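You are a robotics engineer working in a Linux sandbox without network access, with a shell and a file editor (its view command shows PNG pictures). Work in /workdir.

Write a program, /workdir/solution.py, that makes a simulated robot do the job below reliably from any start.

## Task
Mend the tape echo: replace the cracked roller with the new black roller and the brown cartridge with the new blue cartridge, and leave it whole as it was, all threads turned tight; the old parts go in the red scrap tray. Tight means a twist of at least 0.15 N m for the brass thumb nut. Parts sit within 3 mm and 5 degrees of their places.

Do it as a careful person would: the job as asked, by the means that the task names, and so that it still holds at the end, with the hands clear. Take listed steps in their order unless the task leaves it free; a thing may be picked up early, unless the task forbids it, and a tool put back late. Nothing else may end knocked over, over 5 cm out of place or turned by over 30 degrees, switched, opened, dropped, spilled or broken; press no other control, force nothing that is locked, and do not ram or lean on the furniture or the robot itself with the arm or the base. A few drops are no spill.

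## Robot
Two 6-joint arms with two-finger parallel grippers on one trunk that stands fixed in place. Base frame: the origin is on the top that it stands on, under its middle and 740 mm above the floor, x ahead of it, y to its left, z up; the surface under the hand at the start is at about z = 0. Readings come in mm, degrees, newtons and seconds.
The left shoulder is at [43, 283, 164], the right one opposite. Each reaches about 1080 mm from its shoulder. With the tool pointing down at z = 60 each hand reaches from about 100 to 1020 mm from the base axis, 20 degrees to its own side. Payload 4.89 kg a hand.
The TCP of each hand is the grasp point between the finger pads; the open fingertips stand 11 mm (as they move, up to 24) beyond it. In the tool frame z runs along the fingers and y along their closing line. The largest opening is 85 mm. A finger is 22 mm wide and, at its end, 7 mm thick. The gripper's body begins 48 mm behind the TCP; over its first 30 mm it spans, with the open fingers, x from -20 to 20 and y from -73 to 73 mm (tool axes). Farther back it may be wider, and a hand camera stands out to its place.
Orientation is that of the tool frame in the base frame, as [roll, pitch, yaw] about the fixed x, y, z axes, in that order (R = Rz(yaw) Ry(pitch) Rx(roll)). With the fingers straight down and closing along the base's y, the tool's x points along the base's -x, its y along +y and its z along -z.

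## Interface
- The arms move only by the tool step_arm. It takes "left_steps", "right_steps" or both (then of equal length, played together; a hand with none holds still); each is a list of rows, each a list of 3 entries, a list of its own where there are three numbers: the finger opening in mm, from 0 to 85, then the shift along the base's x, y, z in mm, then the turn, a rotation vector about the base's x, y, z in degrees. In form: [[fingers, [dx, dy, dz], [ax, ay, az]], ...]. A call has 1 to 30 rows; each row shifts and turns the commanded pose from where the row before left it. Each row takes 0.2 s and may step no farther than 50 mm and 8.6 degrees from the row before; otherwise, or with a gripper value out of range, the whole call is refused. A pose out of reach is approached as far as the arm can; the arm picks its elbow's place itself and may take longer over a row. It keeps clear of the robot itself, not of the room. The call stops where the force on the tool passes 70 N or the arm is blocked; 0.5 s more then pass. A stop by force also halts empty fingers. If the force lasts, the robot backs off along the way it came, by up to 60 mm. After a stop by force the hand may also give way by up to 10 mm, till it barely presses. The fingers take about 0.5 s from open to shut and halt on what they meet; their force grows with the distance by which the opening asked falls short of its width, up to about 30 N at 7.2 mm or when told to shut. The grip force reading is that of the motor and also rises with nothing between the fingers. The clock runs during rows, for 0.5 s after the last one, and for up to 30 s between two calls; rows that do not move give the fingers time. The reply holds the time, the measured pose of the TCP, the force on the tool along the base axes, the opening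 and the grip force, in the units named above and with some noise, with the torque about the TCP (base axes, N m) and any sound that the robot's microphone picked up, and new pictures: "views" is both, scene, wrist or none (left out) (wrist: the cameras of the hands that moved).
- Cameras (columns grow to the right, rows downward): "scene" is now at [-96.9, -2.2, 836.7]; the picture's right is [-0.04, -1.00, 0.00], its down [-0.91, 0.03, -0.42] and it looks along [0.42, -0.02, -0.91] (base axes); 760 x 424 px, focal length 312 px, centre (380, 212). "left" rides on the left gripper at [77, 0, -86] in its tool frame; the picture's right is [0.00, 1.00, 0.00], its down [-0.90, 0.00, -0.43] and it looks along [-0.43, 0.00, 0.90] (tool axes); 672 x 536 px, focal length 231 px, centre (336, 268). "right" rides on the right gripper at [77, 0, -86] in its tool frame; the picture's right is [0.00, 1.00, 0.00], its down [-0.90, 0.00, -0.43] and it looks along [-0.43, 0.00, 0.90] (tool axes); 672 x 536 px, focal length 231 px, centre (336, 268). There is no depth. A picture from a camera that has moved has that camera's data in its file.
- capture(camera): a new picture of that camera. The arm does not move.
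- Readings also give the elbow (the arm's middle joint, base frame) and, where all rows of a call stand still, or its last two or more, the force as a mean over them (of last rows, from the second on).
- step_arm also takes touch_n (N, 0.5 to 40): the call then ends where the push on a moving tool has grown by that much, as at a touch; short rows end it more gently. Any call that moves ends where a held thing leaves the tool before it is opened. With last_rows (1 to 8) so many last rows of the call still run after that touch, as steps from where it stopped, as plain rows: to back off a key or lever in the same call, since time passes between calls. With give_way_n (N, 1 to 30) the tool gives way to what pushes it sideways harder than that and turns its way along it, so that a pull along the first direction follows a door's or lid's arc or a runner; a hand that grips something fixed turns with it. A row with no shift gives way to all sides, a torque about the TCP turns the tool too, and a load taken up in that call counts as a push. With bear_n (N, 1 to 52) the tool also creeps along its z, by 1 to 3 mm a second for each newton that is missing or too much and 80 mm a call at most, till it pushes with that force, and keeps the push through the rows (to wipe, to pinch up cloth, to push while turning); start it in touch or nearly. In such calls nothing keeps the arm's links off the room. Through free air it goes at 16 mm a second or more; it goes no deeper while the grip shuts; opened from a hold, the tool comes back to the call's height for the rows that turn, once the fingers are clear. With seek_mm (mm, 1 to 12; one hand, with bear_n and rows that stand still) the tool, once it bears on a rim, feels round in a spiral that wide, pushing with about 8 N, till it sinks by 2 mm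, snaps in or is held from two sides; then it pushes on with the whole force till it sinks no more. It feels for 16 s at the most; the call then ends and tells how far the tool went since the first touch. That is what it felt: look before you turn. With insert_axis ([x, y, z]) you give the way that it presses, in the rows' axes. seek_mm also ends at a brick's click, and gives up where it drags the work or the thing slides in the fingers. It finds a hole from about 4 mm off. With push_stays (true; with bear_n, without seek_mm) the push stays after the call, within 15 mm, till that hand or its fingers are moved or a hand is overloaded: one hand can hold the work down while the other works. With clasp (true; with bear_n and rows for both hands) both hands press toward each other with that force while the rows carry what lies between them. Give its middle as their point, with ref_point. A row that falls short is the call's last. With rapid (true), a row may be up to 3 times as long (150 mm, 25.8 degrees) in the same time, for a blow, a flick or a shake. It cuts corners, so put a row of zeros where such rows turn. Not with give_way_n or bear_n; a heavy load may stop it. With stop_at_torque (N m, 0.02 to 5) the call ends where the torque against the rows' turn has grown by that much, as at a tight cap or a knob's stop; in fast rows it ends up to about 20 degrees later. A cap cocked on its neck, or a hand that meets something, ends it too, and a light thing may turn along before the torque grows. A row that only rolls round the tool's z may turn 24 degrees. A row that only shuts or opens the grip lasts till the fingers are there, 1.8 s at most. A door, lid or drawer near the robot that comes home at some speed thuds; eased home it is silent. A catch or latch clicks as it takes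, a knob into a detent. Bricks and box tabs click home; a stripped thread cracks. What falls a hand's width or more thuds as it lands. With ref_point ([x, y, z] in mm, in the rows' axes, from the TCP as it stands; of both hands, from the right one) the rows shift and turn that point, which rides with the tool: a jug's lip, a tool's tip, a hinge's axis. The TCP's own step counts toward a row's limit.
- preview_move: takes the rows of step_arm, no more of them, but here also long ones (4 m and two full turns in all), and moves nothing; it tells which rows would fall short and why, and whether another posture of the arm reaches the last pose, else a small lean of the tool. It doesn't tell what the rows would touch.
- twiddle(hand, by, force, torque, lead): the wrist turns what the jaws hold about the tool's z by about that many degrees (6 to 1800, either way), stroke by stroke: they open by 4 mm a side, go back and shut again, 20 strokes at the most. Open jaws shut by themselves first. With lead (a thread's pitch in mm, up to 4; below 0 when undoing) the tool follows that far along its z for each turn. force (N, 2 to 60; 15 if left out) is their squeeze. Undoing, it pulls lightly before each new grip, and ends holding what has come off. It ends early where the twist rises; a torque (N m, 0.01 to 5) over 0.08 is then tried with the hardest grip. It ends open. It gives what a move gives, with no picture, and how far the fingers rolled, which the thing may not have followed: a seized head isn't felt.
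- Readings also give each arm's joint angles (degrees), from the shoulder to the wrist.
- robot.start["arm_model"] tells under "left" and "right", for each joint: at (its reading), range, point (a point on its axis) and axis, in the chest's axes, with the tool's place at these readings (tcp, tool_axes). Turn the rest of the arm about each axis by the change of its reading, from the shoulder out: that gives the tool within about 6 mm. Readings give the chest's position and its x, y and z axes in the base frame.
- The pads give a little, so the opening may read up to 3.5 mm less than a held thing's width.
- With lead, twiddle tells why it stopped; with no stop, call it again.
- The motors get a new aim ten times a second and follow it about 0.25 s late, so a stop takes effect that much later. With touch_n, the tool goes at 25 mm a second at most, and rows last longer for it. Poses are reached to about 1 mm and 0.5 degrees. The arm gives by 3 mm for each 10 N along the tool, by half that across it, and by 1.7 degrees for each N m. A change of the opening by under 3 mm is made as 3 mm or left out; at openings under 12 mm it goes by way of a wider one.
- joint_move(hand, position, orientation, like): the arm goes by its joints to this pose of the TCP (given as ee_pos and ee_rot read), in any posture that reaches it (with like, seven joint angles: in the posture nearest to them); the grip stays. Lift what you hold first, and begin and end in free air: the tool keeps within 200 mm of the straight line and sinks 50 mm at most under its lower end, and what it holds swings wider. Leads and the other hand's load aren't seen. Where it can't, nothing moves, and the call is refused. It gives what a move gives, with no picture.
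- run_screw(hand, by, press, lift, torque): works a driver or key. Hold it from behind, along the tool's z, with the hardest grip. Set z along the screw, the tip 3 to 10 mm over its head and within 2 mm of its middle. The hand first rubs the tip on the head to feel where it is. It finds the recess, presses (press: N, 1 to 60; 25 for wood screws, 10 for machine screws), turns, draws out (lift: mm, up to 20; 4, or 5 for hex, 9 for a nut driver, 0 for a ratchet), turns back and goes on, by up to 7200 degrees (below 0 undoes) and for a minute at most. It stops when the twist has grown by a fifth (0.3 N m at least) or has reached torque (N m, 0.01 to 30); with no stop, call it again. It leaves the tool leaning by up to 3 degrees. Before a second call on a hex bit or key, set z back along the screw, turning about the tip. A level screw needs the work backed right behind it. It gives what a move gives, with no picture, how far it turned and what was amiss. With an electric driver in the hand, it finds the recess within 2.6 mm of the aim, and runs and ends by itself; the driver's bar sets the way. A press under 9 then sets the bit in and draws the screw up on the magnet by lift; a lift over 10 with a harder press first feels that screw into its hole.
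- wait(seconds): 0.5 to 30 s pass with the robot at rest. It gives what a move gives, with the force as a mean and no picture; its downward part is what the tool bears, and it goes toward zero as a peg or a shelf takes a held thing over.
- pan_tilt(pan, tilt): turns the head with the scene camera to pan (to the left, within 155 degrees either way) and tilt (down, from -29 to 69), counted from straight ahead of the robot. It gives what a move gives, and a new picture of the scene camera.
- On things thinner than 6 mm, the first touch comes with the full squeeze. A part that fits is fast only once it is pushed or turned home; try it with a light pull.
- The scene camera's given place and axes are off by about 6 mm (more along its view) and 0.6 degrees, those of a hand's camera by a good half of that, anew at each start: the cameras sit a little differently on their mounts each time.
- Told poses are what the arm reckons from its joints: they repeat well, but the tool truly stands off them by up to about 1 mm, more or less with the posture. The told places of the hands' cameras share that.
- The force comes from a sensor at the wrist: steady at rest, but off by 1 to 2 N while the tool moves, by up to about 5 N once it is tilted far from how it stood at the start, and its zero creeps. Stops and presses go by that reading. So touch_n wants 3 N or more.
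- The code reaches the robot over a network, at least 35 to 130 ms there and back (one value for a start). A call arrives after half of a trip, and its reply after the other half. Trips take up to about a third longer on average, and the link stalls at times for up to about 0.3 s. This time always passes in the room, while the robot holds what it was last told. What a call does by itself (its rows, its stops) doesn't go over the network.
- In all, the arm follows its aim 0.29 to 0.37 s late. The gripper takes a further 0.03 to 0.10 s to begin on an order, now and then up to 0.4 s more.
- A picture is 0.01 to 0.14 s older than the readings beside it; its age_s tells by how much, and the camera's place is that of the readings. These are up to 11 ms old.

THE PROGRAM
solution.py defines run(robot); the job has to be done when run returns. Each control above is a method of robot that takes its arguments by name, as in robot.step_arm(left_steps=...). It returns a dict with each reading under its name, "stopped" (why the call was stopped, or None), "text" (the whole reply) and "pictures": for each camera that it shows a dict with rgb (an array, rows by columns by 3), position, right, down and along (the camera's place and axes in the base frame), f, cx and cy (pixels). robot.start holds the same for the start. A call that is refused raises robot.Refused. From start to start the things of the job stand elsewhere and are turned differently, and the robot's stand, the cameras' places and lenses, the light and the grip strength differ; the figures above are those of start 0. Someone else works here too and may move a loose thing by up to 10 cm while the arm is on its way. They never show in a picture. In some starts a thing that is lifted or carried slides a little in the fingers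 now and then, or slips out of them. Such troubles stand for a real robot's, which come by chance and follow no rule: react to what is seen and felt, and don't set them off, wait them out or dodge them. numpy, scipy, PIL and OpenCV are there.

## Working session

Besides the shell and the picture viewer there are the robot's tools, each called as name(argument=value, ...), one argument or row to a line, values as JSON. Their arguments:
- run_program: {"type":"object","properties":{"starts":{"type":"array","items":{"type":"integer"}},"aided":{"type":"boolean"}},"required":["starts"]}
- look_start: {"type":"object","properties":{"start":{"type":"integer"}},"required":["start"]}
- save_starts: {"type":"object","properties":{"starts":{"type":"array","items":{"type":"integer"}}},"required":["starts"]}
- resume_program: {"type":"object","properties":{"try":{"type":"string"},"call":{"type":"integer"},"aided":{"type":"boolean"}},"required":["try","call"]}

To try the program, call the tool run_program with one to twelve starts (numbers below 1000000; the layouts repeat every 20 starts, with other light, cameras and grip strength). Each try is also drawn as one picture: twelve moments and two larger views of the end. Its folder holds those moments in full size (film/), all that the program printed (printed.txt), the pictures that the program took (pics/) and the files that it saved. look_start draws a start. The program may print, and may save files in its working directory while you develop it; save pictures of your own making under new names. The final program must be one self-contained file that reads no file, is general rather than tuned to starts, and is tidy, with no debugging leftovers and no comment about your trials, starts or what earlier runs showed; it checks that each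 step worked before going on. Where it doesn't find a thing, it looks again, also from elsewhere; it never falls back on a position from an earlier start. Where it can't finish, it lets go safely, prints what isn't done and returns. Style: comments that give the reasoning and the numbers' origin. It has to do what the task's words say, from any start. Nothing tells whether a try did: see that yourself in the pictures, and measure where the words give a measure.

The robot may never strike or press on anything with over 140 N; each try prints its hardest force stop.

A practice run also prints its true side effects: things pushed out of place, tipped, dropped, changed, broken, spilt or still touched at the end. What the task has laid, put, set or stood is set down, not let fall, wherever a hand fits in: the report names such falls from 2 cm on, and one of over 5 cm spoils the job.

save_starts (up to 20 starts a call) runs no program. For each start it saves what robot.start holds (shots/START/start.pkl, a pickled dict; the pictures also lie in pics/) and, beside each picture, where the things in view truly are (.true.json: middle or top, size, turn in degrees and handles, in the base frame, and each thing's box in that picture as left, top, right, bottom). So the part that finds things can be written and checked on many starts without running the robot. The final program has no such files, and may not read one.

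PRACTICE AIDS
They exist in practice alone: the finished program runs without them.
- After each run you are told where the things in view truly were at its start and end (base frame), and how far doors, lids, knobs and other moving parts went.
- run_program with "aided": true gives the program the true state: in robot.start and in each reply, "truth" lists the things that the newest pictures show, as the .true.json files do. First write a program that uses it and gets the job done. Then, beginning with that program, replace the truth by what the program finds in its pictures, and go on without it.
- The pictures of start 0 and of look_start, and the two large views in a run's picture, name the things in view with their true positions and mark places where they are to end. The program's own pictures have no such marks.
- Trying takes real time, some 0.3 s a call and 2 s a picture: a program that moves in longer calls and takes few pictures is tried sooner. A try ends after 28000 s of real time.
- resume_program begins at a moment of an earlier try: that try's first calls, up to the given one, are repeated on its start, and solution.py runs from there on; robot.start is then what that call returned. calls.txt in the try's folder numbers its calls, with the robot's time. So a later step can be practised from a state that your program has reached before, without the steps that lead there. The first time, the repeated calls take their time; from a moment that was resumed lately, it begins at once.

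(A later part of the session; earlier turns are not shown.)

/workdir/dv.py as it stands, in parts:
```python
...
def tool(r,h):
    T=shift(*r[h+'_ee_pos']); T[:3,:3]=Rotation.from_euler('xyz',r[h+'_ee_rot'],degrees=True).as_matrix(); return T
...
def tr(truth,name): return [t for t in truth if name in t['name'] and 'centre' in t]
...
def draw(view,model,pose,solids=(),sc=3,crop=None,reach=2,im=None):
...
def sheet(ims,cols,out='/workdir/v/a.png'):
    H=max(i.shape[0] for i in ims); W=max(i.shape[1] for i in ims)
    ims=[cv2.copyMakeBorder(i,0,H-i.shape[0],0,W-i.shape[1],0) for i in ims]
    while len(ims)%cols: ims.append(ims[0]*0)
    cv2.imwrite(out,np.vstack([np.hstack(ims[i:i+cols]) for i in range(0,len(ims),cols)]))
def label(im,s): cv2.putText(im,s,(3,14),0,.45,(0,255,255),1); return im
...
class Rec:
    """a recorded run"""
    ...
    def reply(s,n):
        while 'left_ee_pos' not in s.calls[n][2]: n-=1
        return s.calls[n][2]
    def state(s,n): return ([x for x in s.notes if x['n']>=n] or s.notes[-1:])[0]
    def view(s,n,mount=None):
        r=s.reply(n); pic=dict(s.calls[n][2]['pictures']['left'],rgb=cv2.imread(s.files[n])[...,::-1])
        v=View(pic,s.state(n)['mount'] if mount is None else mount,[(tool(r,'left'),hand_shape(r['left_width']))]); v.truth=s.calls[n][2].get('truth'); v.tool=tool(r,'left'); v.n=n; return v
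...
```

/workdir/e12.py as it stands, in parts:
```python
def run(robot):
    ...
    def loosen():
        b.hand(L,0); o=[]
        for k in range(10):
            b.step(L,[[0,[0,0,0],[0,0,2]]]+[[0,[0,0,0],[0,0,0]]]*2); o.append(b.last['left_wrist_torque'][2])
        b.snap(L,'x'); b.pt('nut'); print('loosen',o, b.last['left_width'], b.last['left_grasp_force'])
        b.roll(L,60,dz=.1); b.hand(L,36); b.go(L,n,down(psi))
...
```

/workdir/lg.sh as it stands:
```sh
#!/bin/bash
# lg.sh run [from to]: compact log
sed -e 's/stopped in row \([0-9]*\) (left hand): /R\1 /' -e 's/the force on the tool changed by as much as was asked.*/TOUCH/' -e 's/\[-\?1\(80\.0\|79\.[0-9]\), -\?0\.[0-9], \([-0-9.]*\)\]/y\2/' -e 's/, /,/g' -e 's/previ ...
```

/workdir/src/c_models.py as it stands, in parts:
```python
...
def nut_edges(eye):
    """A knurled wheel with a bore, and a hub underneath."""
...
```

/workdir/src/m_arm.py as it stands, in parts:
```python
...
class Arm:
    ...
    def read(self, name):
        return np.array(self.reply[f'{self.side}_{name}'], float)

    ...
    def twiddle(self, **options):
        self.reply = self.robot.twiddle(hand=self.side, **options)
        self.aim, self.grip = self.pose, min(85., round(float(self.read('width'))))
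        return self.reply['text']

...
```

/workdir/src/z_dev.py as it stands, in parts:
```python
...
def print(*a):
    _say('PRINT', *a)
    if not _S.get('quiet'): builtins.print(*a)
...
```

```bash
cd /workdir; ./lg.sh 032_start119 102 135 | grep -v "confirm\| pv\|echo echo" | cut -c1-135; ./lg.sh 032_start119 157 182 | grep -v "confirm\| pv\|echo echo" | cut -c1-135; cat > /tmp/t12.py <<'E'
exec(open('/workdir/dv.py').read())
ims=[]
for run,ns in (('032_start118',(111,129,191,257)),('032_start119',(57,111,177,250))):
    R=Rec(run)
    for n in ns:
        v=R.view(n); N=R.state(n); t=min(tr(v.truth,'nut'),key=lambda t:norm(t['centre']-v.tool[:3,3])); print(run,n,t['centre'],t['yaw'],t['tilt'],t['foot_top_z'])
        ims.append(label(draw(v,lambda e:nut_edges(e)[:1],N['pose'],sc=3,crop=330),run[9:]+' %d'%n))
sheet(ims,4)
E
python3 /tmp/t12.py
```

```text
 * 102 inspect right thumb nut 0.95 [ 268.5 -152.2 123.6] yaw -0.9 | err [-0.5 -0.2 0. ] t0 y-91.0
104 t186 step 30 [267.9,-152.3,183.3] y10.4 F [0.8,0.6,0.2] w 38.4 
105 t188 step 9 [267.9,-152.3,181.9] y-37.1 F [0.2,0.5,0.6] w 38.4 
107 t190 step 2 [268.1,-152.2,174.7] y-37.0 F [0.5,0.0,0.1] w 38.4 
108 t192 step 9 touch_n=6 [267.9,-152.2,142.1] y-37.0 F [0.3,0.4,0.3] w 38.4 
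110 t194 step 3 [268.3,-151.7,142.2] y-37.4 F [2.6,2.9,1.5] w 25.6 
 * 111 hold right thumb nut 0.92 [ 268.7 -151.7 123.8] tilt 0.2 yaw 142.6 | err [-0.3 0.3 -0.8] t0 y-91.0 [ 0.07 -0.15 0.21 0.06 -0.19 
112 t198 step 14 [269.4,-151.6,143.0] y-77.3 F [5.7,-0.2,-0.9] w 25.6 
113 t202 step 15 [268.7,-151.6,143.2] y-37.4 F [1.2,0.4,0.3] w 36.4 
114 t204 step 3 [269.0,-151.3,143.3] y-37.3 F [2.5,2.2,1.0] w 26.0 
115 t207 step 14 [269.5,-151.9,143.2] y-77.5 F [3.5,0.0,0.3] w 25.6 
116 t211 step 15 [268.5,-151.8,143.5] y-37.4 F [0.6,0.4,0.4] w 36.4 
117 t213 step 3 [268.8,-151.5,143.5] y-37.3 F [2.0,1.5,0.0] w 26.0 
118 t216 step 14 [269.4,-151.4,143.8] y-77.4 F [2.9,0.6,0.0] w 25.6 
119 t220 step 15 [268.8,-151.2,143.8] y-37.5 F [1.0,0.0,-0.4] w 36.8 
120 t222 step 3 [268.8,-151.3,143.9] y-37.4 F [0.4,-0.6,-0.2] w 26.0 
121 t225 step 14 [269.1,-151.4,144.6] y-77.5 F [2.8,0.4,0.1] w 26.0 
122 t229 step 15 [269.0,-151.4,144.8] y-37.5 F [0.3,0.1,-0.1] w 35.6 
123 t231 step 3 [268.8,-151.7,145.0] y-37.4 F [0.5,1.2,0.8] w 26.0 
124 t234 step 14 [269.5,-151.7,145.1] y-77.6 F [0.2,-0.1,-0.5] w 26.0 
125 t238 step 15 [269.5,-151.8,145.5] y-37.4 F [0.7,0.6,0.1] w 35.6 
126 t240 step 3 [269.4,-151.9,145.5] y-37.4 F [0.2,0.9,1.2] w 26.0 
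127 t243 step 14 [269.5,-151.2,146.2] y-77.6 F [0.0,0.5,0.1] w 26.0 
128 t245 step 3 [269.5,-151.2,146.2] y-77.3 F [0.5,-1.3,-9.8] w 26.0 
129 t246 step 2 [269.5,-151.2,146.2] y-77.2 F [0.5,0.5,0.3] w 26.0 
130 t250 step 15 [269.6,-151.3,146.2] y-37.2 F [0.5,0.9,0.3] w 35.6 
131 t251 step 3 [269.3,-151.7,146.4] y-37.3 F [0.6,1.1,1.3] w 26.0 
132 t255 step 14 [269.5,-151.6,146.9] y-77.8 F [0.4,0.0,-0.2] w 26.0 
133 t256 step 3 [269.5,-151.6,147.0] y-77.5 F [1.5,-0.9,-9.9] w 26.0 
134 t257 step 2 [269.5,-151.6,147.0] y-77.5 F [0.1,1.4,-0.1] w 26.0 
135 t261 step 15 [269.6,-151.7,147.0] y-37.5 F [0.8,0.2,0.3] w 35.6 
157 t312 step 14 [269.5,-151.4,150.2] y-78.0 F [-0.3,0.9,0.6] w 25.6 
158 t313 step 3 [269.1,-151.4,150.8] y-77.6 F [0.5,-0.2,-7.6] w 25.6 
159 t314 step 2 [269.5,-151.5,154.2] y-77.4 F [0.3,1.2,0.4] w 0.0 R1 the held thing left the tool; the commanded pose is now the 
PRINT Trying again: R1 the held thing left the tool; the commanded pose is now the measured one.
160 t315 step 3 [269.5,-151.5,154.2] y-77.4 F [0.5,0.9,0.1] w 12.0 
162 t317 step 3 [269.3,-151.2,183.8] y-77.4 F [0.3,0.8,-0.3] w 12.0 
164 t321 step 16 [270.1,-152.1,200.8] y-179.9 F [0.1,1.3,0.0] w 85.2 
167 t324 step 10 [270.1,-152.1,200.7] y-120.2 F [0.7,0.3,-0.1] w 85.2 
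 * 168 inspect right thumb nut 0.88 [ 268.9 -152.2 123.8] yaw -0.9 | err [-1.1 -0.2 0.2] t0 y-160.0
170 t331 step 30 [269.3,-152.1,185.4] y10.1 F [0.3,1.0,0.4] w 38.4 
171 t334 step 9 [268.8,-151.8,182.2] y-37.2 F [0.5,0.9,0.5] w 38.4 
173 t335 step 2 [268.8,-152.0,173.8] y-37.2 F [0.1,0.7,0.1] w 38.4 
174 t337 step 8 touch_n=6 [268.8,-152.0,141.9] y-37.2 F [-0.1,0.4,0.4] w 38.4 
176 t339 step 3 [269.0,-151.8,142.1] y-37.3 F [1.8,1.4,0.8] w 25.2 
 * 177 hold right thumb nut 0.90 [ 268.9 -151.7 123.7] tilt 0.1 yaw 142.7 | err [-1.1 0.3 0.1] t0 y-160.0 [ 0.13 -0.03 -0.08 0.02 -0.07
178 t342 step 14 [269.5,-151.9,140.4] y-78.0 F [3.4,-0.2,-0.2] w 25.6 
179 t346 step 15 [269.1,-152.2,142.7] y-37.2 F [0.1,0.4,-0.2] w 36.0 
180 t348 step 3 [269.3,-152.0,142.9] y-37.4 F [1.3,1.9,0.0] w 25.2 
181 t351 step 14 [269.5,-152.4,143.2] y-77.8 F [0.8,0.2,0.6] w 25.6 
182 t355 step 15 [269.3,-151.7,143.0] y-37.2 F [0.5,0.2,0.4] w 36.4 
032_start118 111 [221.0, -138.0, 123.0] -91.0 0 [116.0, 129.0]
032_start118 129 [222.0, -138.0, 122.0] -174.0 0 [116.0, 129.0]
032_start118 191 [222.0, -138.0, 122.0] -165.0 0 [116.0, 129.0]
032_start118 257 [222.0, -138.0, 122.0] -150.0 0 [116.0, 129.0]
032_start119 57 [272.0, 18.0, 123.0] -91.0 0 [116.0, 129.0]
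032_start119 111 [269.0, -152.0, 123.0] -91.0 0 [116.0, 129.0]
032_start119 177 [270.0, -152.0, 122.0] -160.0 0 [116.0, 129.0]
032_start119 250 [269.0, -152.0, 122.0] -140.0 0 [116.0, 129.0]
```

View /workdir/v/a.png

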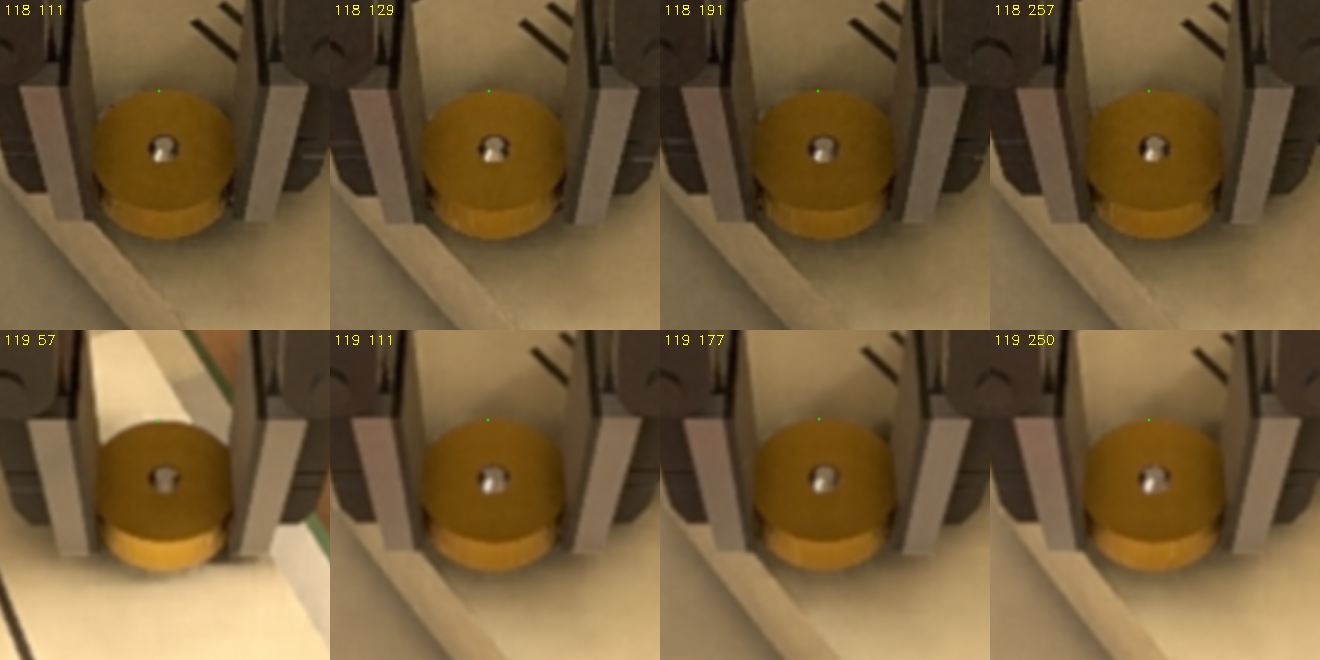

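```bash
cd /workdir; cp solution.py /tmp/solution_dev.py; sed -n '105,116p' runs/032_start119/calls.txt | cut -c1-150; cat > solution.py <<'E'
import numpy as np
def run(robot):
    def truth():
        t=[t for t in robot.capture(camera='left')['truth'] if ('nut' in t['name'] and t['centre'][2]>100) or 'cover' in t['name'] or 'green tape' in t['name']]
        return [(x['name'][:5],x['centre'],x['yaw']) for x in t]
    def go(rows):
        r=robot.step_arm(left_steps=rows); print(r['left_ee_pos'],r['left_ee_rot'],r['left_contact_force'],r['left_wrist_torque'],r['left_width'],r['stopped'],truth())
    print(truth())
    for k in (1,1,2,4,6): go([[0,[0,0,.05],[0,0,22.9]]]*k)
E
```

```text
105 188.4 s step_arm
106 188.5 s capture
107 189.7 s step_arm
108 192.2 s step_arm
109 192.3 s capture
110 193.9 s step_arm
111 194.0 s capture
112 197.6 s step_arm
113 202.3 s step_arm
114 203.8 s step_arm
115 207.3 s step_arm
116 211.2 s step_arm
```

resume_program(
  try="032_start119",
  call=111,
  aided=true,
)

```text
start 119: the program ran to its end; ended at 201 s after 11 calls; force stops 0; side effects: cover nut is still touched; picture: runs/033_start119/film.png
truly, at the start (base frame, mm): green tape echo middle [242.0, -67.0, 65.0], turned -91.0 degrees; new black roller middle [418.0, 112.0, 15.0], turned -5.0 degrees; blue cartridge middle [388.0, 222.0, 18.0], turned 86.0 degrees; cream head cover middle [270.0, -67.0, 107.0], turned -91.0 degrees; brass thumb nut middle [272.0, 18.0, 122.0], turned -91.0 degrees; brass thumb nut middle [269.0, -152.0, 122.0], turned -91.0 degrees; scrap tray top [391.0, -314.0, 4.0], turned -81.0 degrees; green t-shirt middle [616.0, -447.0, 34.0], its own corners (two of the hem, then the upper outer ends) [[547.0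, -447.0, 2.0], [604.0, -447.0, 1.0], [644.0, -541.0, 1.0], [557.0, -365.0, 5.0]], the middle of its top edge [707.0, -453.0, 2.0], 21% lying open; red scrap tray middle [391.0, -314.0, 13.0], turned -81.0 degrees; tape echo leaflet middle [630.0, -70.0, 133.0], turned -90.0 degrees; spares board middle [413.0, 178.0, 4.0], turned -77.0 degrees
truly, at the end (base frame, mm): green tape echo middle [242.0, -67.0, 65.0], turned -91.0 degrees; new black roller middle [418.0, 112.0, 15.0], turned -5.0 degrees; blue cartridge middle [388.0, 222.0, 18.0], turned 86.0 degrees; cream head cover middle [270.0, -67.0, 107.0], turned -91.0 degrees; brass thumb nut middle [272.0, 141.0, 7.0], turned -157.0 degrees; brass thumb nut middle [269.0, -152.0, 123.0], turned -143.0 degrees; scrap tray top [391.0, -314.0, 4.0], turned -81.0 degrees; red scrap tray middle [391.0, -314.0, 13.0], turned -81.0 degrees; tape echo leaflet middle [630.0, -70.0, 133.0], turned -90.0 degrees; spares board middle [413.0, 178.0, 4.0], turned -77.0 degrees
[('green', [242.0, -67.0, 65.0], -91.0), ('cream', [270.0, -67.0, 107.0], -91.0), ('brass', [269.0, -152.0, 123.0], -91.0)]
[268.1, -152.0, 142.3] [179.9, -0.2, -14.7] [1.1, 0.6, 1.1] [-0.03, 0.04, -0.04] 24.0 None [('green', [242.0, -67.0, 65.0], -91.0), ('cream', [270.0, -67.0, 107.0], -91.0), ('brass', [269.0, -152.0, 123.0], -81.0)]
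[268.1, -152.3, 142.3] [-180.0, -0.2, 8.3] [0.5, 0.1, 0.5] [-0.2, 0.06, 0.02] 24.0 None [('green', [242.0, -67.0, 65.0], -91.0), ('cream', [270.0, -67.0, 107.0], -91.0), ('brass', [269.0, -152.0, 123.0], -58.0)]
[268.5, -152.6, 142.6] [180.0, -0.2, 54.4] [1.4, -0.7, 0.6] [-0.06, 0.06, -0.01] 24.0 None [('green', [242.0, -67.0, 65.0], -91.0), ('cream', [270.0, -67.0, 107.0], -91.0), ('brass', [269.0, -152.0, 123.0], -12.0)]
[269.6, -152.3, 142.8] [-180.0, 0.0, 145.7] [4.4, -0.5, 0.1] [-0.03, 0.05, 0.04] 24.0 None [('green', [242.0, -67.0, 65.0], -91.0), ('cream', [270.0, -67.0, 107.0], -91.0), ('brass', [269.0, -152.0, 123.0], 79.0)]
[268.8, -151.7, 143.0] [-179.9, 0.0, -76.6] [4.5, 1.9, -2.0] [-0.07, 0.06, -0.02] 24.0 None [('green', [242.0, -67.0, 65.0], -91.0), ('cream', [270.0, -67.0, 107.0], -91.0), ('brass', [269.0, -152.0, 123.0], -143.0)]
```

```bash
cd /workdir; python3 - <<'E'
exec(open('/workdir/dv.py').read())
R=Rec('032_start119'); rows=R.calls[112][1]['left_steps']; print(rows)
s=open('solution.py').read().split("    print(truth())")[0]
open('solution.py','w').write(s+"    go(%r)\n"%rows)
for run in sorted(os.path.basename(p) for p in glob.glob('runs/028_*')+glob.glob('runs/03[12]_*')):
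    R=Rec(run); out=[]
    for n,c in enumerate(R.calls):
        if c[0]=='step_arm' and len(c[1].get('left_steps',()))==14 and c[1]['left_steps'][0][2][2]>15 and R.calls[n-1][0]=='capture':
            t=min(tr(R.calls[n-1][2]['truth'],'nut'),key=lambda t:norm(t['centre']-np.array(c[2]['left_ee_pos'])))
            out.append('ph%.0f w%.1f>%.1f T%.2f'%((R.reply(n-1)['left_ee_rot'][2]-t['yaw'])%45,R.reply(n-1)['left_width'],c[2]['left_width'],c[2]['left_wrist_torque'][2]))
    print(run[9:],'g%.0f'%R.reply(70)['left_grasp_force'],*out[:2],sep=' | ')
E
```

```text
[[0.0, [0.0, 0.0, 0.1], [-0.0, 0.0, 22.9]], [0.0, [0.0, 0.0, 0.0], [-0.0, 0.0, 22.8]], [0.0, [0.0, 0.0, 0.1], [-0.0, 0.0, 22.9]], [0.0, [0.0, 0.0, 0.0], [-0.0, 0.0, 22.8]], [0.0, [0.0, 0.0, 0.1], [-0.0, 0.0, 22.9]], [0.0, [0.0, 0.0, 0.0], [-0.0, 0.0, 22.8]], [0.0, [0.0, 0.0, 0.1], [-0.0, 0.0, 22.9]], [0.0, [0.0, 0.0, 0.0], [-0.0, 0.0, 22.9]], [0.0, [0.0, 0.0, 0.1], [-0.0, -0.0, 22.8]], [0.0, [0.0, 0.0, 0.0], [-0.0, -0.0, 22.9]], [0.0, [0.0, 0.0, 0.1], [-0.0, -0.0, 22.8]], [0.0, [0.0, 0.0, 0.0], [-0.0, -0.0, 22.9]], [0.0, [0.0, 0.0, 0.1], [-0.0, -0.0, 22.8]], [0.0, [0.0, 0.0, 0.0], [-0.0, -0.0, 22.9]]]
0 | g30 | ph37 w25.6>25.6 T-0.01 | ph20 w24.4>24.0 T-0.01
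1 | g27 | ph35 w25.6>25.6 T-0.04 | ph20 w24.4>24.0 T-0.04
12 | g40 | ph12 w25.2>24.0 T-0.02 | ph43 w26.0>26.0 T-0.03
2 | g28 | ph42 w26.0>26.0 T-0.01 | ph24 w23.9>23.9 T-0.02
3 | g43 | ph38 w25.7>25.7 T-0.02 | ph20 w24.5>24.0 T-0.04
9 | g36 | ph20 w24.5>24.0 T-0.02 | ph7 w25.7>24.0 T-0.02
104 | g33 | ph8 w25.5>24.0 T-0.02 | ph42 w26.0>26.0 T-0.02
105 | g27 | ph27 w24.8>24.0 T-0.01 | ph14 w25.2>24.0 T-0.03
106 | g42 | ph21 w23.9>23.9 T-0.03 | ph9 w25.6>25.6 T-0.02
107 | g34 | ph27 w24.7>24.3 T0.00 | ph14 w25.1>23.9 T-0.01
108 | g0
110 | g33 | ph3 w25.8>25.8 T-0.02 | ph40 w25.8>25.8 T-0.01
111 | g44 | ph12 w25.3>24.0 T-0.01 | ph43 w25.9>25.9 T-0.01
112 | g43 | ph11 w25.2>24.0 T0.00 | ph43 w26.1>26.1 T-0.02
113 | g34 | ph20 w24.3>23.9 T-0.03 | ph6 w25.5>23.9 T0.03
114 | g34 | ph31 w25.2>24.0 T-0.02 | ph17 w24.8>24.0 T-0.02
116 | g33 | ph23 w23.9>23.9 T-0.01 | ph8 w25.6>23.9 T-0.02
117 | g25 | ph32 w25.2>25.2 T-0.03 | ph12 w25.2>24.0 T-0.03
100 | g29 | ph37 w25.5>25.5 T-0.02 | ph21 w24.4>24.1 T-0.02
101 | g41 | ph35 w25.5>25.5 T-0.02 | ph21 w24.1>24.1 T0.00
102 | g44 | ph42 w26.0>26.0 T-0.02 | ph23 w24.0>24.0 T-0.03
103 | g33 | ph38 w25.5>25.5 T-0.05 | ph20 w24.1>24.1 T-0.02
108 | g29 | ph28 w24.8>23.9 T-0.02 | ph15 w25.1>23.9 T-0.02
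109 | g34 | ph20 w24.4>23.9 T-0.03 | ph6 w25.5>23.9 T0.00
115 | g37 | ph34 w25.6>25.6 T0.01 | ph19 w24.4>24.0 T0.00
118 | g29 | ph19 w24.8>23.9 T0.00 | ph6 w25.6>0.0 T0.00
119 | g40 | ph21 w24.0>24.0 T0.00 | ph9 w25.6>25.6 T-0.10
133 | g41 | ph20 w24.3>24.0 T-0.01 | ph5 w25.7>25.7 T-0.02
136 | g28 | ph24 w24.0>24.0 T-0.01 | ph8 w25.6>24.0 T0.02
137 | g29 | ph32 w25.1>25.1 T-0.01 | ph12 w25.1>23.9 T-0.01
```

resume_program(
  try="032_start119",
  call=111,
  aided=true,
)

```text
start 119: the program ran to its end; ended at 198 s after 2 calls; force stops 0; side effects: cover nut is still touched; picture: runs/034_start119/film.png
truly, at the start (base frame, mm): green tape echo middle [242.0, -67.0, 65.0], turned -91.0 degrees; new black roller middle [418.0, 112.0, 15.0], turned -5.0 degrees; blue cartridge middle [388.0, 222.0, 18.0], turned 86.0 degrees; cream head cover middle [270.0, -67.0, 107.0], turned -91.0 degrees; brass thumb nut middle [272.0, 18.0, 122.0], turned -91.0 degrees; brass thumb nut middle [269.0, -152.0, 122.0], turned -91.0 degrees; scrap tray top [391.0, -314.0, 4.0], turned -81.0 degrees; green t-shirt middle [616.0, -447.0, 34.0], its own corners (two of the hem, then the upper outer ends) [[547.0, -447.0, 2.0], [604.0, -447.0, 1.0], [644.0, -541.0, 1.0], [557.0, -365.0, 5.0]], the middle of its top edge [707.0, -453.0, 2.0], 21% lying open; red scrap tray middle [391.0, -314.0, 13.0], turned -81.0 degrees; tape echo leaflet middle [630.0, -70.0, 133.0], turned -90.0 degrees; spares board middle [413.0, 178.0, 4.0], turned -77.0 degrees
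truly, at the end (base frame, mm): green tape echo middle [242.0, -67.0, 65.0], turned -91.0 degrees; new black roller middle [418.0, 112.0, 15.0], turned -5.0 degrees; blue cartridge middle [388.0, 222.0, 18.0], turned 86.0 degrees; cream head cover middle [270.0, -67.0, 107.0], turned -91.0 degrees; brass thumb nut middle [272.0, 141.0, 7.0], turned -157.0 degrees; brass thumb nut middle [269.0, -152.0, 123.0], turned -144.0 degrees; scrap tray top [391.0, -314.0, 4.0], turned -81.0 degrees; red scrap tray middle [391.0, -314.0, 13.0], turned -81.0 degrees; tape echo leaflet middle [630.0, -70.0, 133.0], turned -90.0 degrees; spares board middle [413.0, 178.0, 4.0], turned -77.0 degrees
[268.8, -151.5, 143.0] [-180.0, 0.1, -77.2] [4.3, 2.6, 0.2] [-0.06, 0.04, 0.0] 24.0 None [('green', [242.0, -67.0, 65.0], -91.0), ('cream', [270.0, -67.0, 107.0], -91.0), ('brass', [269.0, -152.0, 123.0], -144.0)]
```

```bash
cd /workdir; cat > solution.py <<'E'
import numpy as np
def run(robot):
    def truth():
        t=[t for t in robot.capture(camera='left')['truth'] if ('nut' in t['name'] and t['centre'][2]>100)]
        return [(x['centre'][2],x['yaw']) for x in t]
    def say(r,*a): print(r['time_s'],r['left_ee_pos'][2],r['left_ee_rot'][2],'T',r['left_wrist_torque'][2],'w',r['left_width'],r['left_grasp_force'],r['stopped'],truth(),*a)
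    def go(rows): say(robot.step_arm(left_steps=rows))
    print(truth())
    for k in range(8): go([[0,[0,0,0],[0,0,1.5]]]*5)
    for k in range(2):
        r=robot.twiddle(hand='left',by=-120,force=60,torque=2,lead=-0.8); say(r,r['text'].split('\n')[-1][:200])
E
```

```text
(no output)
```

resume_program(
  try="032_start119",
  call=114,
  aided=true,
)

```text
start 119: the program ran to its end; ended at 240 s after 21 calls; force stops 0; side effects: none; picture: runs/035_start119/film.png
truly, at the start (base frame, mm): green tape echo middle [242.0, -67.0, 65.0], turned -91.0 degrees; new black roller middle [418.0, 112.0, 15.0], turned -5.0 degrees; blue cartridge middle [388.0, 222.0, 18.0], turned 86.0 degrees; cream head cover middle [270.0, -67.0, 107.0], turned -91.0 degrees; brass thumb nut middle [272.0, 18.0, 122.0], turned -91.0 degrees; brass thumb nut middle [269.0, -152.0, 122.0], turned -91.0 degrees; scrap tray top [391.0, -314.0, 4.0], turned -81.0 degrees; green t-shirt middle [616.0, -447.0, 34.0], its own corners (two of the hem, then the upper outer ends) [[547.0, -447.0, 2.0], [604.0, -447.0, 1.0], [644.0, -541.0, 1.0], [557.0, -365.0, 5.0]], the middle of its top edge [707.0, -453.0, 2.0], 21% lying open; red scrap tray middle [391.0, -314.0, 13.0], turned -81.0 degrees; tape echo leaflet middle [630.0, -70.0, 133.0], turned -90.0 degrees; spares board middle [413.0, 178.0, 4.0], turned -77.0 degrees
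truly, at the end (base frame, mm): green tape echo middle [242.0, -67.0, 65.0], turned -90.0 degrees; new black roller middle [418.0, 112.0, 15.0], turned -5.0 degrees; blue cartridge middle [388.0, 222.0, 18.0], turned 86.0 degrees; cream head cover middle [270.0, -67.0, 107.0], turned -90.0 degrees; brass thumb nut middle [272.0, 141.0, 7.0], turned -157.0 degrees; brass thumb nut middle [270.0, -152.0, 122.0], turned -168.0 degrees; scrap tray top [391.0, -314.0, 4.0], turned -81.0 degrees; red scrap tray middle [391.0, -314.0, 13.0], turned -81.0 degrees; tape echo leaflet middle [630.0, -70.0, 133.0], turned -90.0 degrees; spares board middle [413.0, 178.0, 4.0], turned -77.0 degrees
[(122.0, -176.0)]
205.6 143.3 -29.8 T -0.05 w 25.2 41.0 None [(122.0, -176.0)]
207.5 143.3 -22.2 T 0.12 w 24.4 40.6 None [(122.0, -176.0)]
209.3 143.3 -15.8 T -0.51 w 24.4 40.6 None [(122.0, -176.0)]
211.1 143.2 -8.1 T -0.42 w 25.2 40.3 None [(122.0, -174.0)]
212.9 142.9 -0.5 T -0.37 w 25.6 40.8 None [(122.0, -173.0)]
214.7 142.9 7.2 T -0.26 w 26.0 40.5 None [(122.0, -173.0)]
216.5 142.9 14.7 T -0.13 w 25.6 41.2 None [(122.0, -172.0)]
218.3 142.9 22.6 T -0.01 w 25.2 40.9 None [(122.0, -172.0)]
228.8 142.6 142.3 T 0.02 w 37.6 0.0 None [(122.0, -170.0)] strokes: 2
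239.6 142.8 -98.9 T 0.0 w 39.2 0.2 None [(122.0, -168.0)] strokes: 2
```

```bash
cd /workdir && ls && wc -l src/*.py && cat build.sh && cat src/a_geom.py src/m_arm.py
```

```text
M0.npy
__pycache__
build.sh
chk.py
dv.py
e1.py
e10.py
e11.py
e12.py
e13.py
e2.py
e3.py
e4.py
e5.py
e6.py
e7.py
e8.py
e9.py
ed.py
idtest.py
lg.sh
lib0.py
mk.sh
mont.py
ortho.py
pics
runs
sb.sh
shots
solution.py
src
start0
t1.py
t2.py
t3.py
t4.py
t5.py
t6.py
t7.py
t8.py
t9.py
v
  137 src/a_geom.py
  193 src/b_fit.py
  202 src/c_models.py
  324 src/f_bench.py
  201 src/m_arm.py
  391 src/n_hand.py
  347 src/p_job.py
   57 src/z_dev.py
 1852 total
#!/bin/bash
# build.sh [final | extra.py]
cd /workdir
if [ "$1" = final ]; then cat src/[a-y]_*.py | grep -v '^ *note(' > solution.py; else cat src/[a-z]_*.py $1 > solution.py; fi
python3 -m py_compile solution.py && wc -l solution.py
import contextlib
import functools
import itertools

import cv2
import numpy as np
from numpy.linalg import inv, norm
from scipy.spatial.transform import Rotation


# ---------------------------------------------------------------------------------------------
# Frames and boxes. A pose is a 4 x 4 matrix in mm; a solid is (pose, [[low corner, high corner]]).
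# ---------------------------------------------------------------------------------------------

X, Y, Z = np.eye(3)
ORIGIN = np.zeros(3)


def shift(x=0., y=0., z=0.):
    pose = np.eye(4)
    pose[:3, 3] = x, y, z
    return pose


def turn(axis, degrees):
    pose = np.eye(4)
    pose[:3, :3] = Rotation.from_rotvec(np.asarray(axis, float) * degrees, degrees=True).as_matrix()
    return pose


def twist(six):
    """Pose from a shift (mm) and a rotation vector (degrees)."""
    return shift(*six[:3]) @ turn(six[3:], 1)


def untwist(pose):
    return np.r_[pose[:3, 3], Rotation.from_matrix(pose[:3, :3]).as_rotvec(degrees=True)]


def carry(pose, points):
    return np.asarray(points, float) @ pose[:3, :3].T + pose[:3, 3]


def unit(v):
    return v / np.maximum(norm(v, axis=-1, keepdims=True), 1e-9)


def angle(a, b):
    return np.degrees(np.arccos(np.clip(unit(a) @ unit(b), -1, 1)))


def wrap(degrees, period=360):
    return (degrees + period / 2) % period - period / 2


def heading(pose):
    return np.degrees(np.arctan2(pose[1, 0], pose[0, 0]))


def standing(point, yaw=0.):
    return shift(*point) @ turn(Z, yaw)


def tilt(pose):
    return angle(pose[:3, 2], Z)


def raised(pose, by):
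    return shift(z=by) @ pose


def tipped(axis):
    """The least rotation that takes z to this axis."""
    hinge = np.cross(Z, axis)
    return turn(unit(hinge) if norm(hinge) > 1e-6 else X, angle(Z, axis))


def boxes(*rows):
    """Boxes from rows of (x from, x to, y from, y to, z from, z to)."""
    return np.sort(np.array(rows, float).reshape(-1, 3, 2)).transpose(0, 2, 1)


def hull_points(shape, pitch):
    """Points all over the faces of these boxes, at most pitch apart."""
    found = []
    for low, high in shape:
        lines = [np.linspace(a, b, int(np.ceil((b - a) / pitch)) + 1) for a, b in zip(low, high)]
        grid = np.stack(np.meshgrid(*lines), -1).reshape(-1, 3)
        found.append(grid[((grid == low) | (grid == high)).any(1)])
    return np.vstack(found)


def clearance(points, solids):
    """Least distance from the points to the solids; below 0 inside one."""
    least = np.inf
    for pose, shape in solids:
        local = carry(inv(pose), points)[:, None]
        out = np.maximum(shape[:, 0] - local, local - shape[:, 1])
        least = min(least, (norm(np.maximum(out, 0), axis=2) + np.minimum(out.max(2), 0)).min())
    return least


def hidden(points, eye, solids):
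    """Which points have a solid between them and the eye."""
    blocked = np.zeros(len(points), bool)
    for pose, shape in solids:
        start = (eye - pose[:3, 3]) @ pose[:3, :3]
        pace = 1 / (pose[:3, :3].T @ (points - eye).T + 1e-9)
        a, b = (pace * (shape[:, side, :, None] - start[:, None]) for side in (0, 1))
        enter, leave = np.minimum(a, b).max(1), np.maximum(a, b).min(1)
        blocked |= ((enter < leave) & (enter < 0.99) & (enter > 0)).any(0)
    return blocked


# ---------------------------------------------------------------------------------------------
# The hand
# ---------------------------------------------------------------------------------------------

DOWN = turn(Y, 180)  # fingers down, closing along y, the camera on the robot's side
CAMERA = np.array([77., 0, -86])


def fingertip(opening):
    """How far the tips stand beyond the TCP: they swing on 57 mm links, 11 mm out when open."""
    return np.sqrt(57.15 ** 2 - (opening / 2 - 5.3) ** 2) - 32.4


def hand_shape(opening):
    """Pads, knuckles, links, palm, body and camera in the tool frame, as measured from the side."""
    tip, pad = fingertip(opening), opening / 2
    rows = [(-20, 20, -42, 42, -95, -48), (-38, 38, -38, 38, -200, -95), (38, 97, -21, 21, -122, -78)]
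    for s in (1, -1):
        rows += [(-11, 11, s * pad, s * (pad + 8), tip - 20, tip),
                 (-11, 11, s * pad, s * (pad + 13), tip - 42, tip - 20),
                 (-14, 14, s * (pad - 2), s * (pad + 31), tip - 58, tip - 42),
                 (-20, 20, s * 10, s * min(pad + 44, 74), -90, tip - 55)]
    return boxes(*rows)


# ---------------------------------------------------------------------------------------------
# An arm: where it can go, and moving it
# ---------------------------------------------------------------------------------------------

class Setback(Exception):
    """A step did not work out; it may be tried again."""


class OutOfReach(Setback):
    """The arm would not get there, and has not moved."""


class Lost(Setback):
    """A part was looked for everywhere and not found."""


def lean_and_yaw(tool):
    """Split a tool's orientation into its lean from straight down (rotation vector) and its yaw."""
    lean = tipped(-tool[:3, 2])
    return untwist(lean)[3:], heading(inv(lean) @ tool @ inv(DOWN))


class Arm:
    LINK_RADIUS = 58  # of the wrist's housings and the forearm
    WRIST_ROLL = 165  # of the 175 degrees that the last joint has either way

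    def __init__(self, robot, side):
        self.robot, self.side, self.reply = robot, side, robot.start
        model, chest = robot.start['arm_model'][side], shift(*robot.start['chest position'])
        chest[:3, :3] = np.array(robot.start['chest axes']).T
        self.driven = [i for i, axis in enumerate(model['axis']) if norm(axis) > 0.5]
        self.axes = unit(np.array(model['axis'])[self.driven] @ chest[:3, :3].T)
        self.pivots = carry(chest, model['point'])[self.driven]
        self.rest, self.limits = np.array(model['at'])[self.driven], np.array(model['range'])[self.driven]
        self.rest_tool = shift(*model['tcp'])
        self.rest_tool[:3, :3] = Rotation.from_matrix(np.array(model['tool_axes']).T).as_matrix()
        self.rest_tool = chest @ self.rest_tool
        self.base = self.pivots[0] * (1, 1, 0)
        self.aim, self.grip = self.pose, 85.
        self.mount = np.eye(4)  # how the camera truly sits, against its told place
        self.heard = ''  # all sounds so far

    def read(self, name):
        return np.array(self.reply[f'{self.side}_{name}'], float)

    @property
    def pose(self):
        pose = shift(*self.read('ee_pos'))
        pose[:3, :3] = Rotation.from_euler('xyz', self.read('ee_rot'), degrees=True).as_matrix()
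        return pose

    @property
    def joints(self):
        return self.read('joint angles')[self.driven]

    def radius(self, point):
        return norm((point - self.base)[..., :2], axis=-1)

    def forward(self, joints):
        """The tool's pose and the joints' pivots and axes at these angles."""
        turns = Rotation.from_rotvec(self.axes * (joints - self.rest)[:, None], degrees=True).as_matrix()
        chain, pivots, axes = np.eye(4), [], []
        for rotation, pivot, axis in zip(turns, self.pivots, self.axes):
            pivots.append(carry(chain, pivot))
            axes.append(chain[:3, :3] @ axis)
            link = shift(*(pivot - rotation @ pivot))
            link[:3, :3] = rotation
            chain = chain @ link
        return chain @ self.rest_tool, np.array(pivots), np.array(axes)

    def solve(self, tool):
        """Joint angles for a tool pose, in the posture that the arm started in, or None."""
        joints = self.rest.copy()
        here, there = (pose[:3, 3] - self.base for pose in (self.rest_tool, tool))
        swing = np.degrees(np.arctan2(np.cross(here, there)[2], here[:2] @ there[:2]))
        joints[0] += swing * self.axes[0, 2]
        joints[5] += wrap(lean_and_yaw(tool)[1] - lean_and_yaw(self.forward(joints)[0])[1]) * self.axes[5, 2]
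        for _ in range(25):
            pose, pivots, axes = self.forward(joints)
            error = np.r_[tool[:3, 3] - pose[:3, 3], untwist(tool @ inv(pose))[3:]]
            if norm(error) < 0.3:
                joints[5] = wrap(joints[5])
                inside = ((joints > self.limits[:, 0] + 5) & (joints < self.limits[:, 1] - 5)).all()
                straight_wrist = abs(np.sin(np.radians(joints[4]))) < 0.3
                return joints if inside and not straight_wrist and abs(joints[5]) < self.WRIST_ROLL else None
            slope = np.c_[np.radians(np.cross(axes, pose[:3, 3] - pivots)), axes].T
            step = np.linalg.solve(slope.T @ slope + 1e-3 * np.eye(6), slope.T @ error)
            joints += step / max(1, abs(step).max() / 25)
        return None

    def posture(self, tool):
        """As solve, but None also where the hand or the wrist would come too near the arm's own base."""
        if self.radius(tool[:3, 3]) < 170 or self.radius(carry(tool, -220 * Z)) < 250:
            return None
        return self.solve(tool)

    def link_points(self, joints):
        """Points along the middle of the forearm and the wrist."""
        tool, pivots, _ = self.forward(joints)
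        wrist = pivots[5] - 100 * tool[:3, 2]
        chain = [pivots[2], pivots[3], pivots[4], wrist, pivots[5] - 30 * tool[:3, 2]]
        return np.vstack([np.linspace(a, b, int(norm(b - a) / 30) + 2) for a, b in zip(chain, chain[1:])])

    def line(self, start, end, pace, turn_pace=8., berth=260.):
        """Poses from start to end, pace mm apart at most.

        The yaw goes the way round that keeps the last joint inside its range, and the path bends
        round the arm's own base at the distance berth.
        """
        (lean_a, yaw_a), (lean_b, yaw_b) = lean_and_yaw(start), lean_and_yaw(end)
        yaw = wrap(yaw_b - yaw_a)
        if abs(yaw) > 1 or norm(end[:3, 3] - start[:3, 3]) > 60:
            first, last = self.joints if start is self.aim else self.solve(start), self.solve(end)
            if first is not None and last is not None:
                needed = (last[5] - first[5]) * self.axes[5, 2] + (last[0] - first[0]) * self.axes[0, 2]
                yaw += 360 * round((needed - yaw) / 360)
        count = int(max(1, np.ceil(norm(end[:3, 3] - start[:3, 3]) / pace),
                        np.ceil((abs(yaw) + norm(lean_b - lean_a)) / turn_pace)))
        nearest = min(berth, self.radius(start[:3, 3]), self.radius(end[:3, 3]))
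        poses = []
        for t in np.arange(1, count + 1) / count:
            point = start[:3, 3] + t * (end[:3, 3] - start[:3, 3])
            point[:2] += (point - self.base)[:2] * max(0, nearest / self.radius(point) - 1)
            poses.append(shift(*point) @ turn(lean_a + t * (lean_b - lean_a), 1) @ turn(Z, yaw_a + t * yaw) @ DOWN)
        return poses

    def rows(self, poses, grips=None):
        """Rows through these poses, and the aim after them.

        The robot keeps one decimal of each step, so every step is rounded here and the next one
        makes up for it.
        """
        aim, rows = self.aim.copy(), []
        for pose, grip in zip(poses, grips or itertools.repeat(self.grip)):
            step = np.round(pose[:3, 3] - aim[:3, 3], 1)
            spin = np.round(untwist(pose @ inv(aim))[3:], 1)
            aim[:3, 3] += step
            aim[:3, :3] = turn(spin, 1)[:3, :3] @ aim[:3, :3]
            rows.append([float(grip), step.tolist(), spin.tolist()])
        return rows, aim

    def can_follow(self, poses):
        """Ask the robot whether the arm gets through these poses without meeting itself."""
        poses = poses[::-1][::len(poses) // 30 + 1][::-1]
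        try:
            text = self.robot.preview_move(**{f'{self.side}_steps': self.rows(poses)[0]})['text']
        except self.robot.Refused:
            return False
        return 'fall short' not in text

    def run(self, poses, grips=None, **options):
        """Follow the poses, one a row. Returns why the robot stopped, or None."""
        for i in range(0, len(poses), 30):
            rows, aim = self.rows(poses[i:i + 30], grips and grips[i:i + 30])
            try:
                self.reply = self.robot.step_arm(**{f'{self.side}_steps': rows}, **options)
            except self.robot.Refused as refusal:
                raise Setback(str(refusal)) from refusal
            self.aim, self.grip = aim, rows[-1][0]
            self.heard += ''.join(line for line in self.reply['text'].splitlines() if line.startswith('heard'))
            short = 'out of reach' in self.reply['text']
            if self.reply['stopped'] or short or 'bear_n' in options:
                self.aim = self.pose
            if self.reply['stopped'] or short:
                return self.reply['stopped'] or 'out of reach'
        return None

    def follow(self, poses, grips=None):
        """Follow poses through free air; any stop is a setback."""
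        stopped = self.run(poses, grips)
        if stopped:
            raise Setback(stopped)
        # In free air the tool rests within 1 mm and 0.5 degrees of its aim; beyond that my reckoning is off.
        off = untwist(inv(self.aim) @ self.pose)
        if (norm(off[:3]) > 1.2 or norm(off[3:5]) > 0.5) and norm(self.read('contact_force')) < 3:
            self.aim = self.pose

    def go(self, goal, pace=40.):
        self.follow(self.line(self.aim, goal, pace) + [goal])

    def swing_to(self, bearing, radius):
        """Swing the whole arm round its base, at its height, to this bearing and radius."""
        start, out = self.aim, (self.aim[:3, 3] - self.base) * (1, 1, 0)
        swing, stretch = bearing - np.degrees(np.arctan2(out[1], out[0])), (radius - norm(out)) * unit(out)
        self.follow([standing(self.base, share * swing) @ shift(*(share * stretch - self.base)) @ start
                     for share in np.arange(1, 46) / 45])

    def fingers(self, opening):
        self.run([self.aim] * 3, [opening] * 3)
        return float(self.read('width'))

    def twiddle(self, **options):
        self.reply = self.robot.twiddle(hand=self.side, **options)
        self.aim, self.grip = self.pose, min(85., round(float(self.read('width'))))
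        return self.reply['text']

    def look(self):
        picture = self.robot.capture(camera=self.side)['pictures'][self.side]
        return View(picture, self.mount, [(self.pose, hand_shape(self.read('width')))])
```

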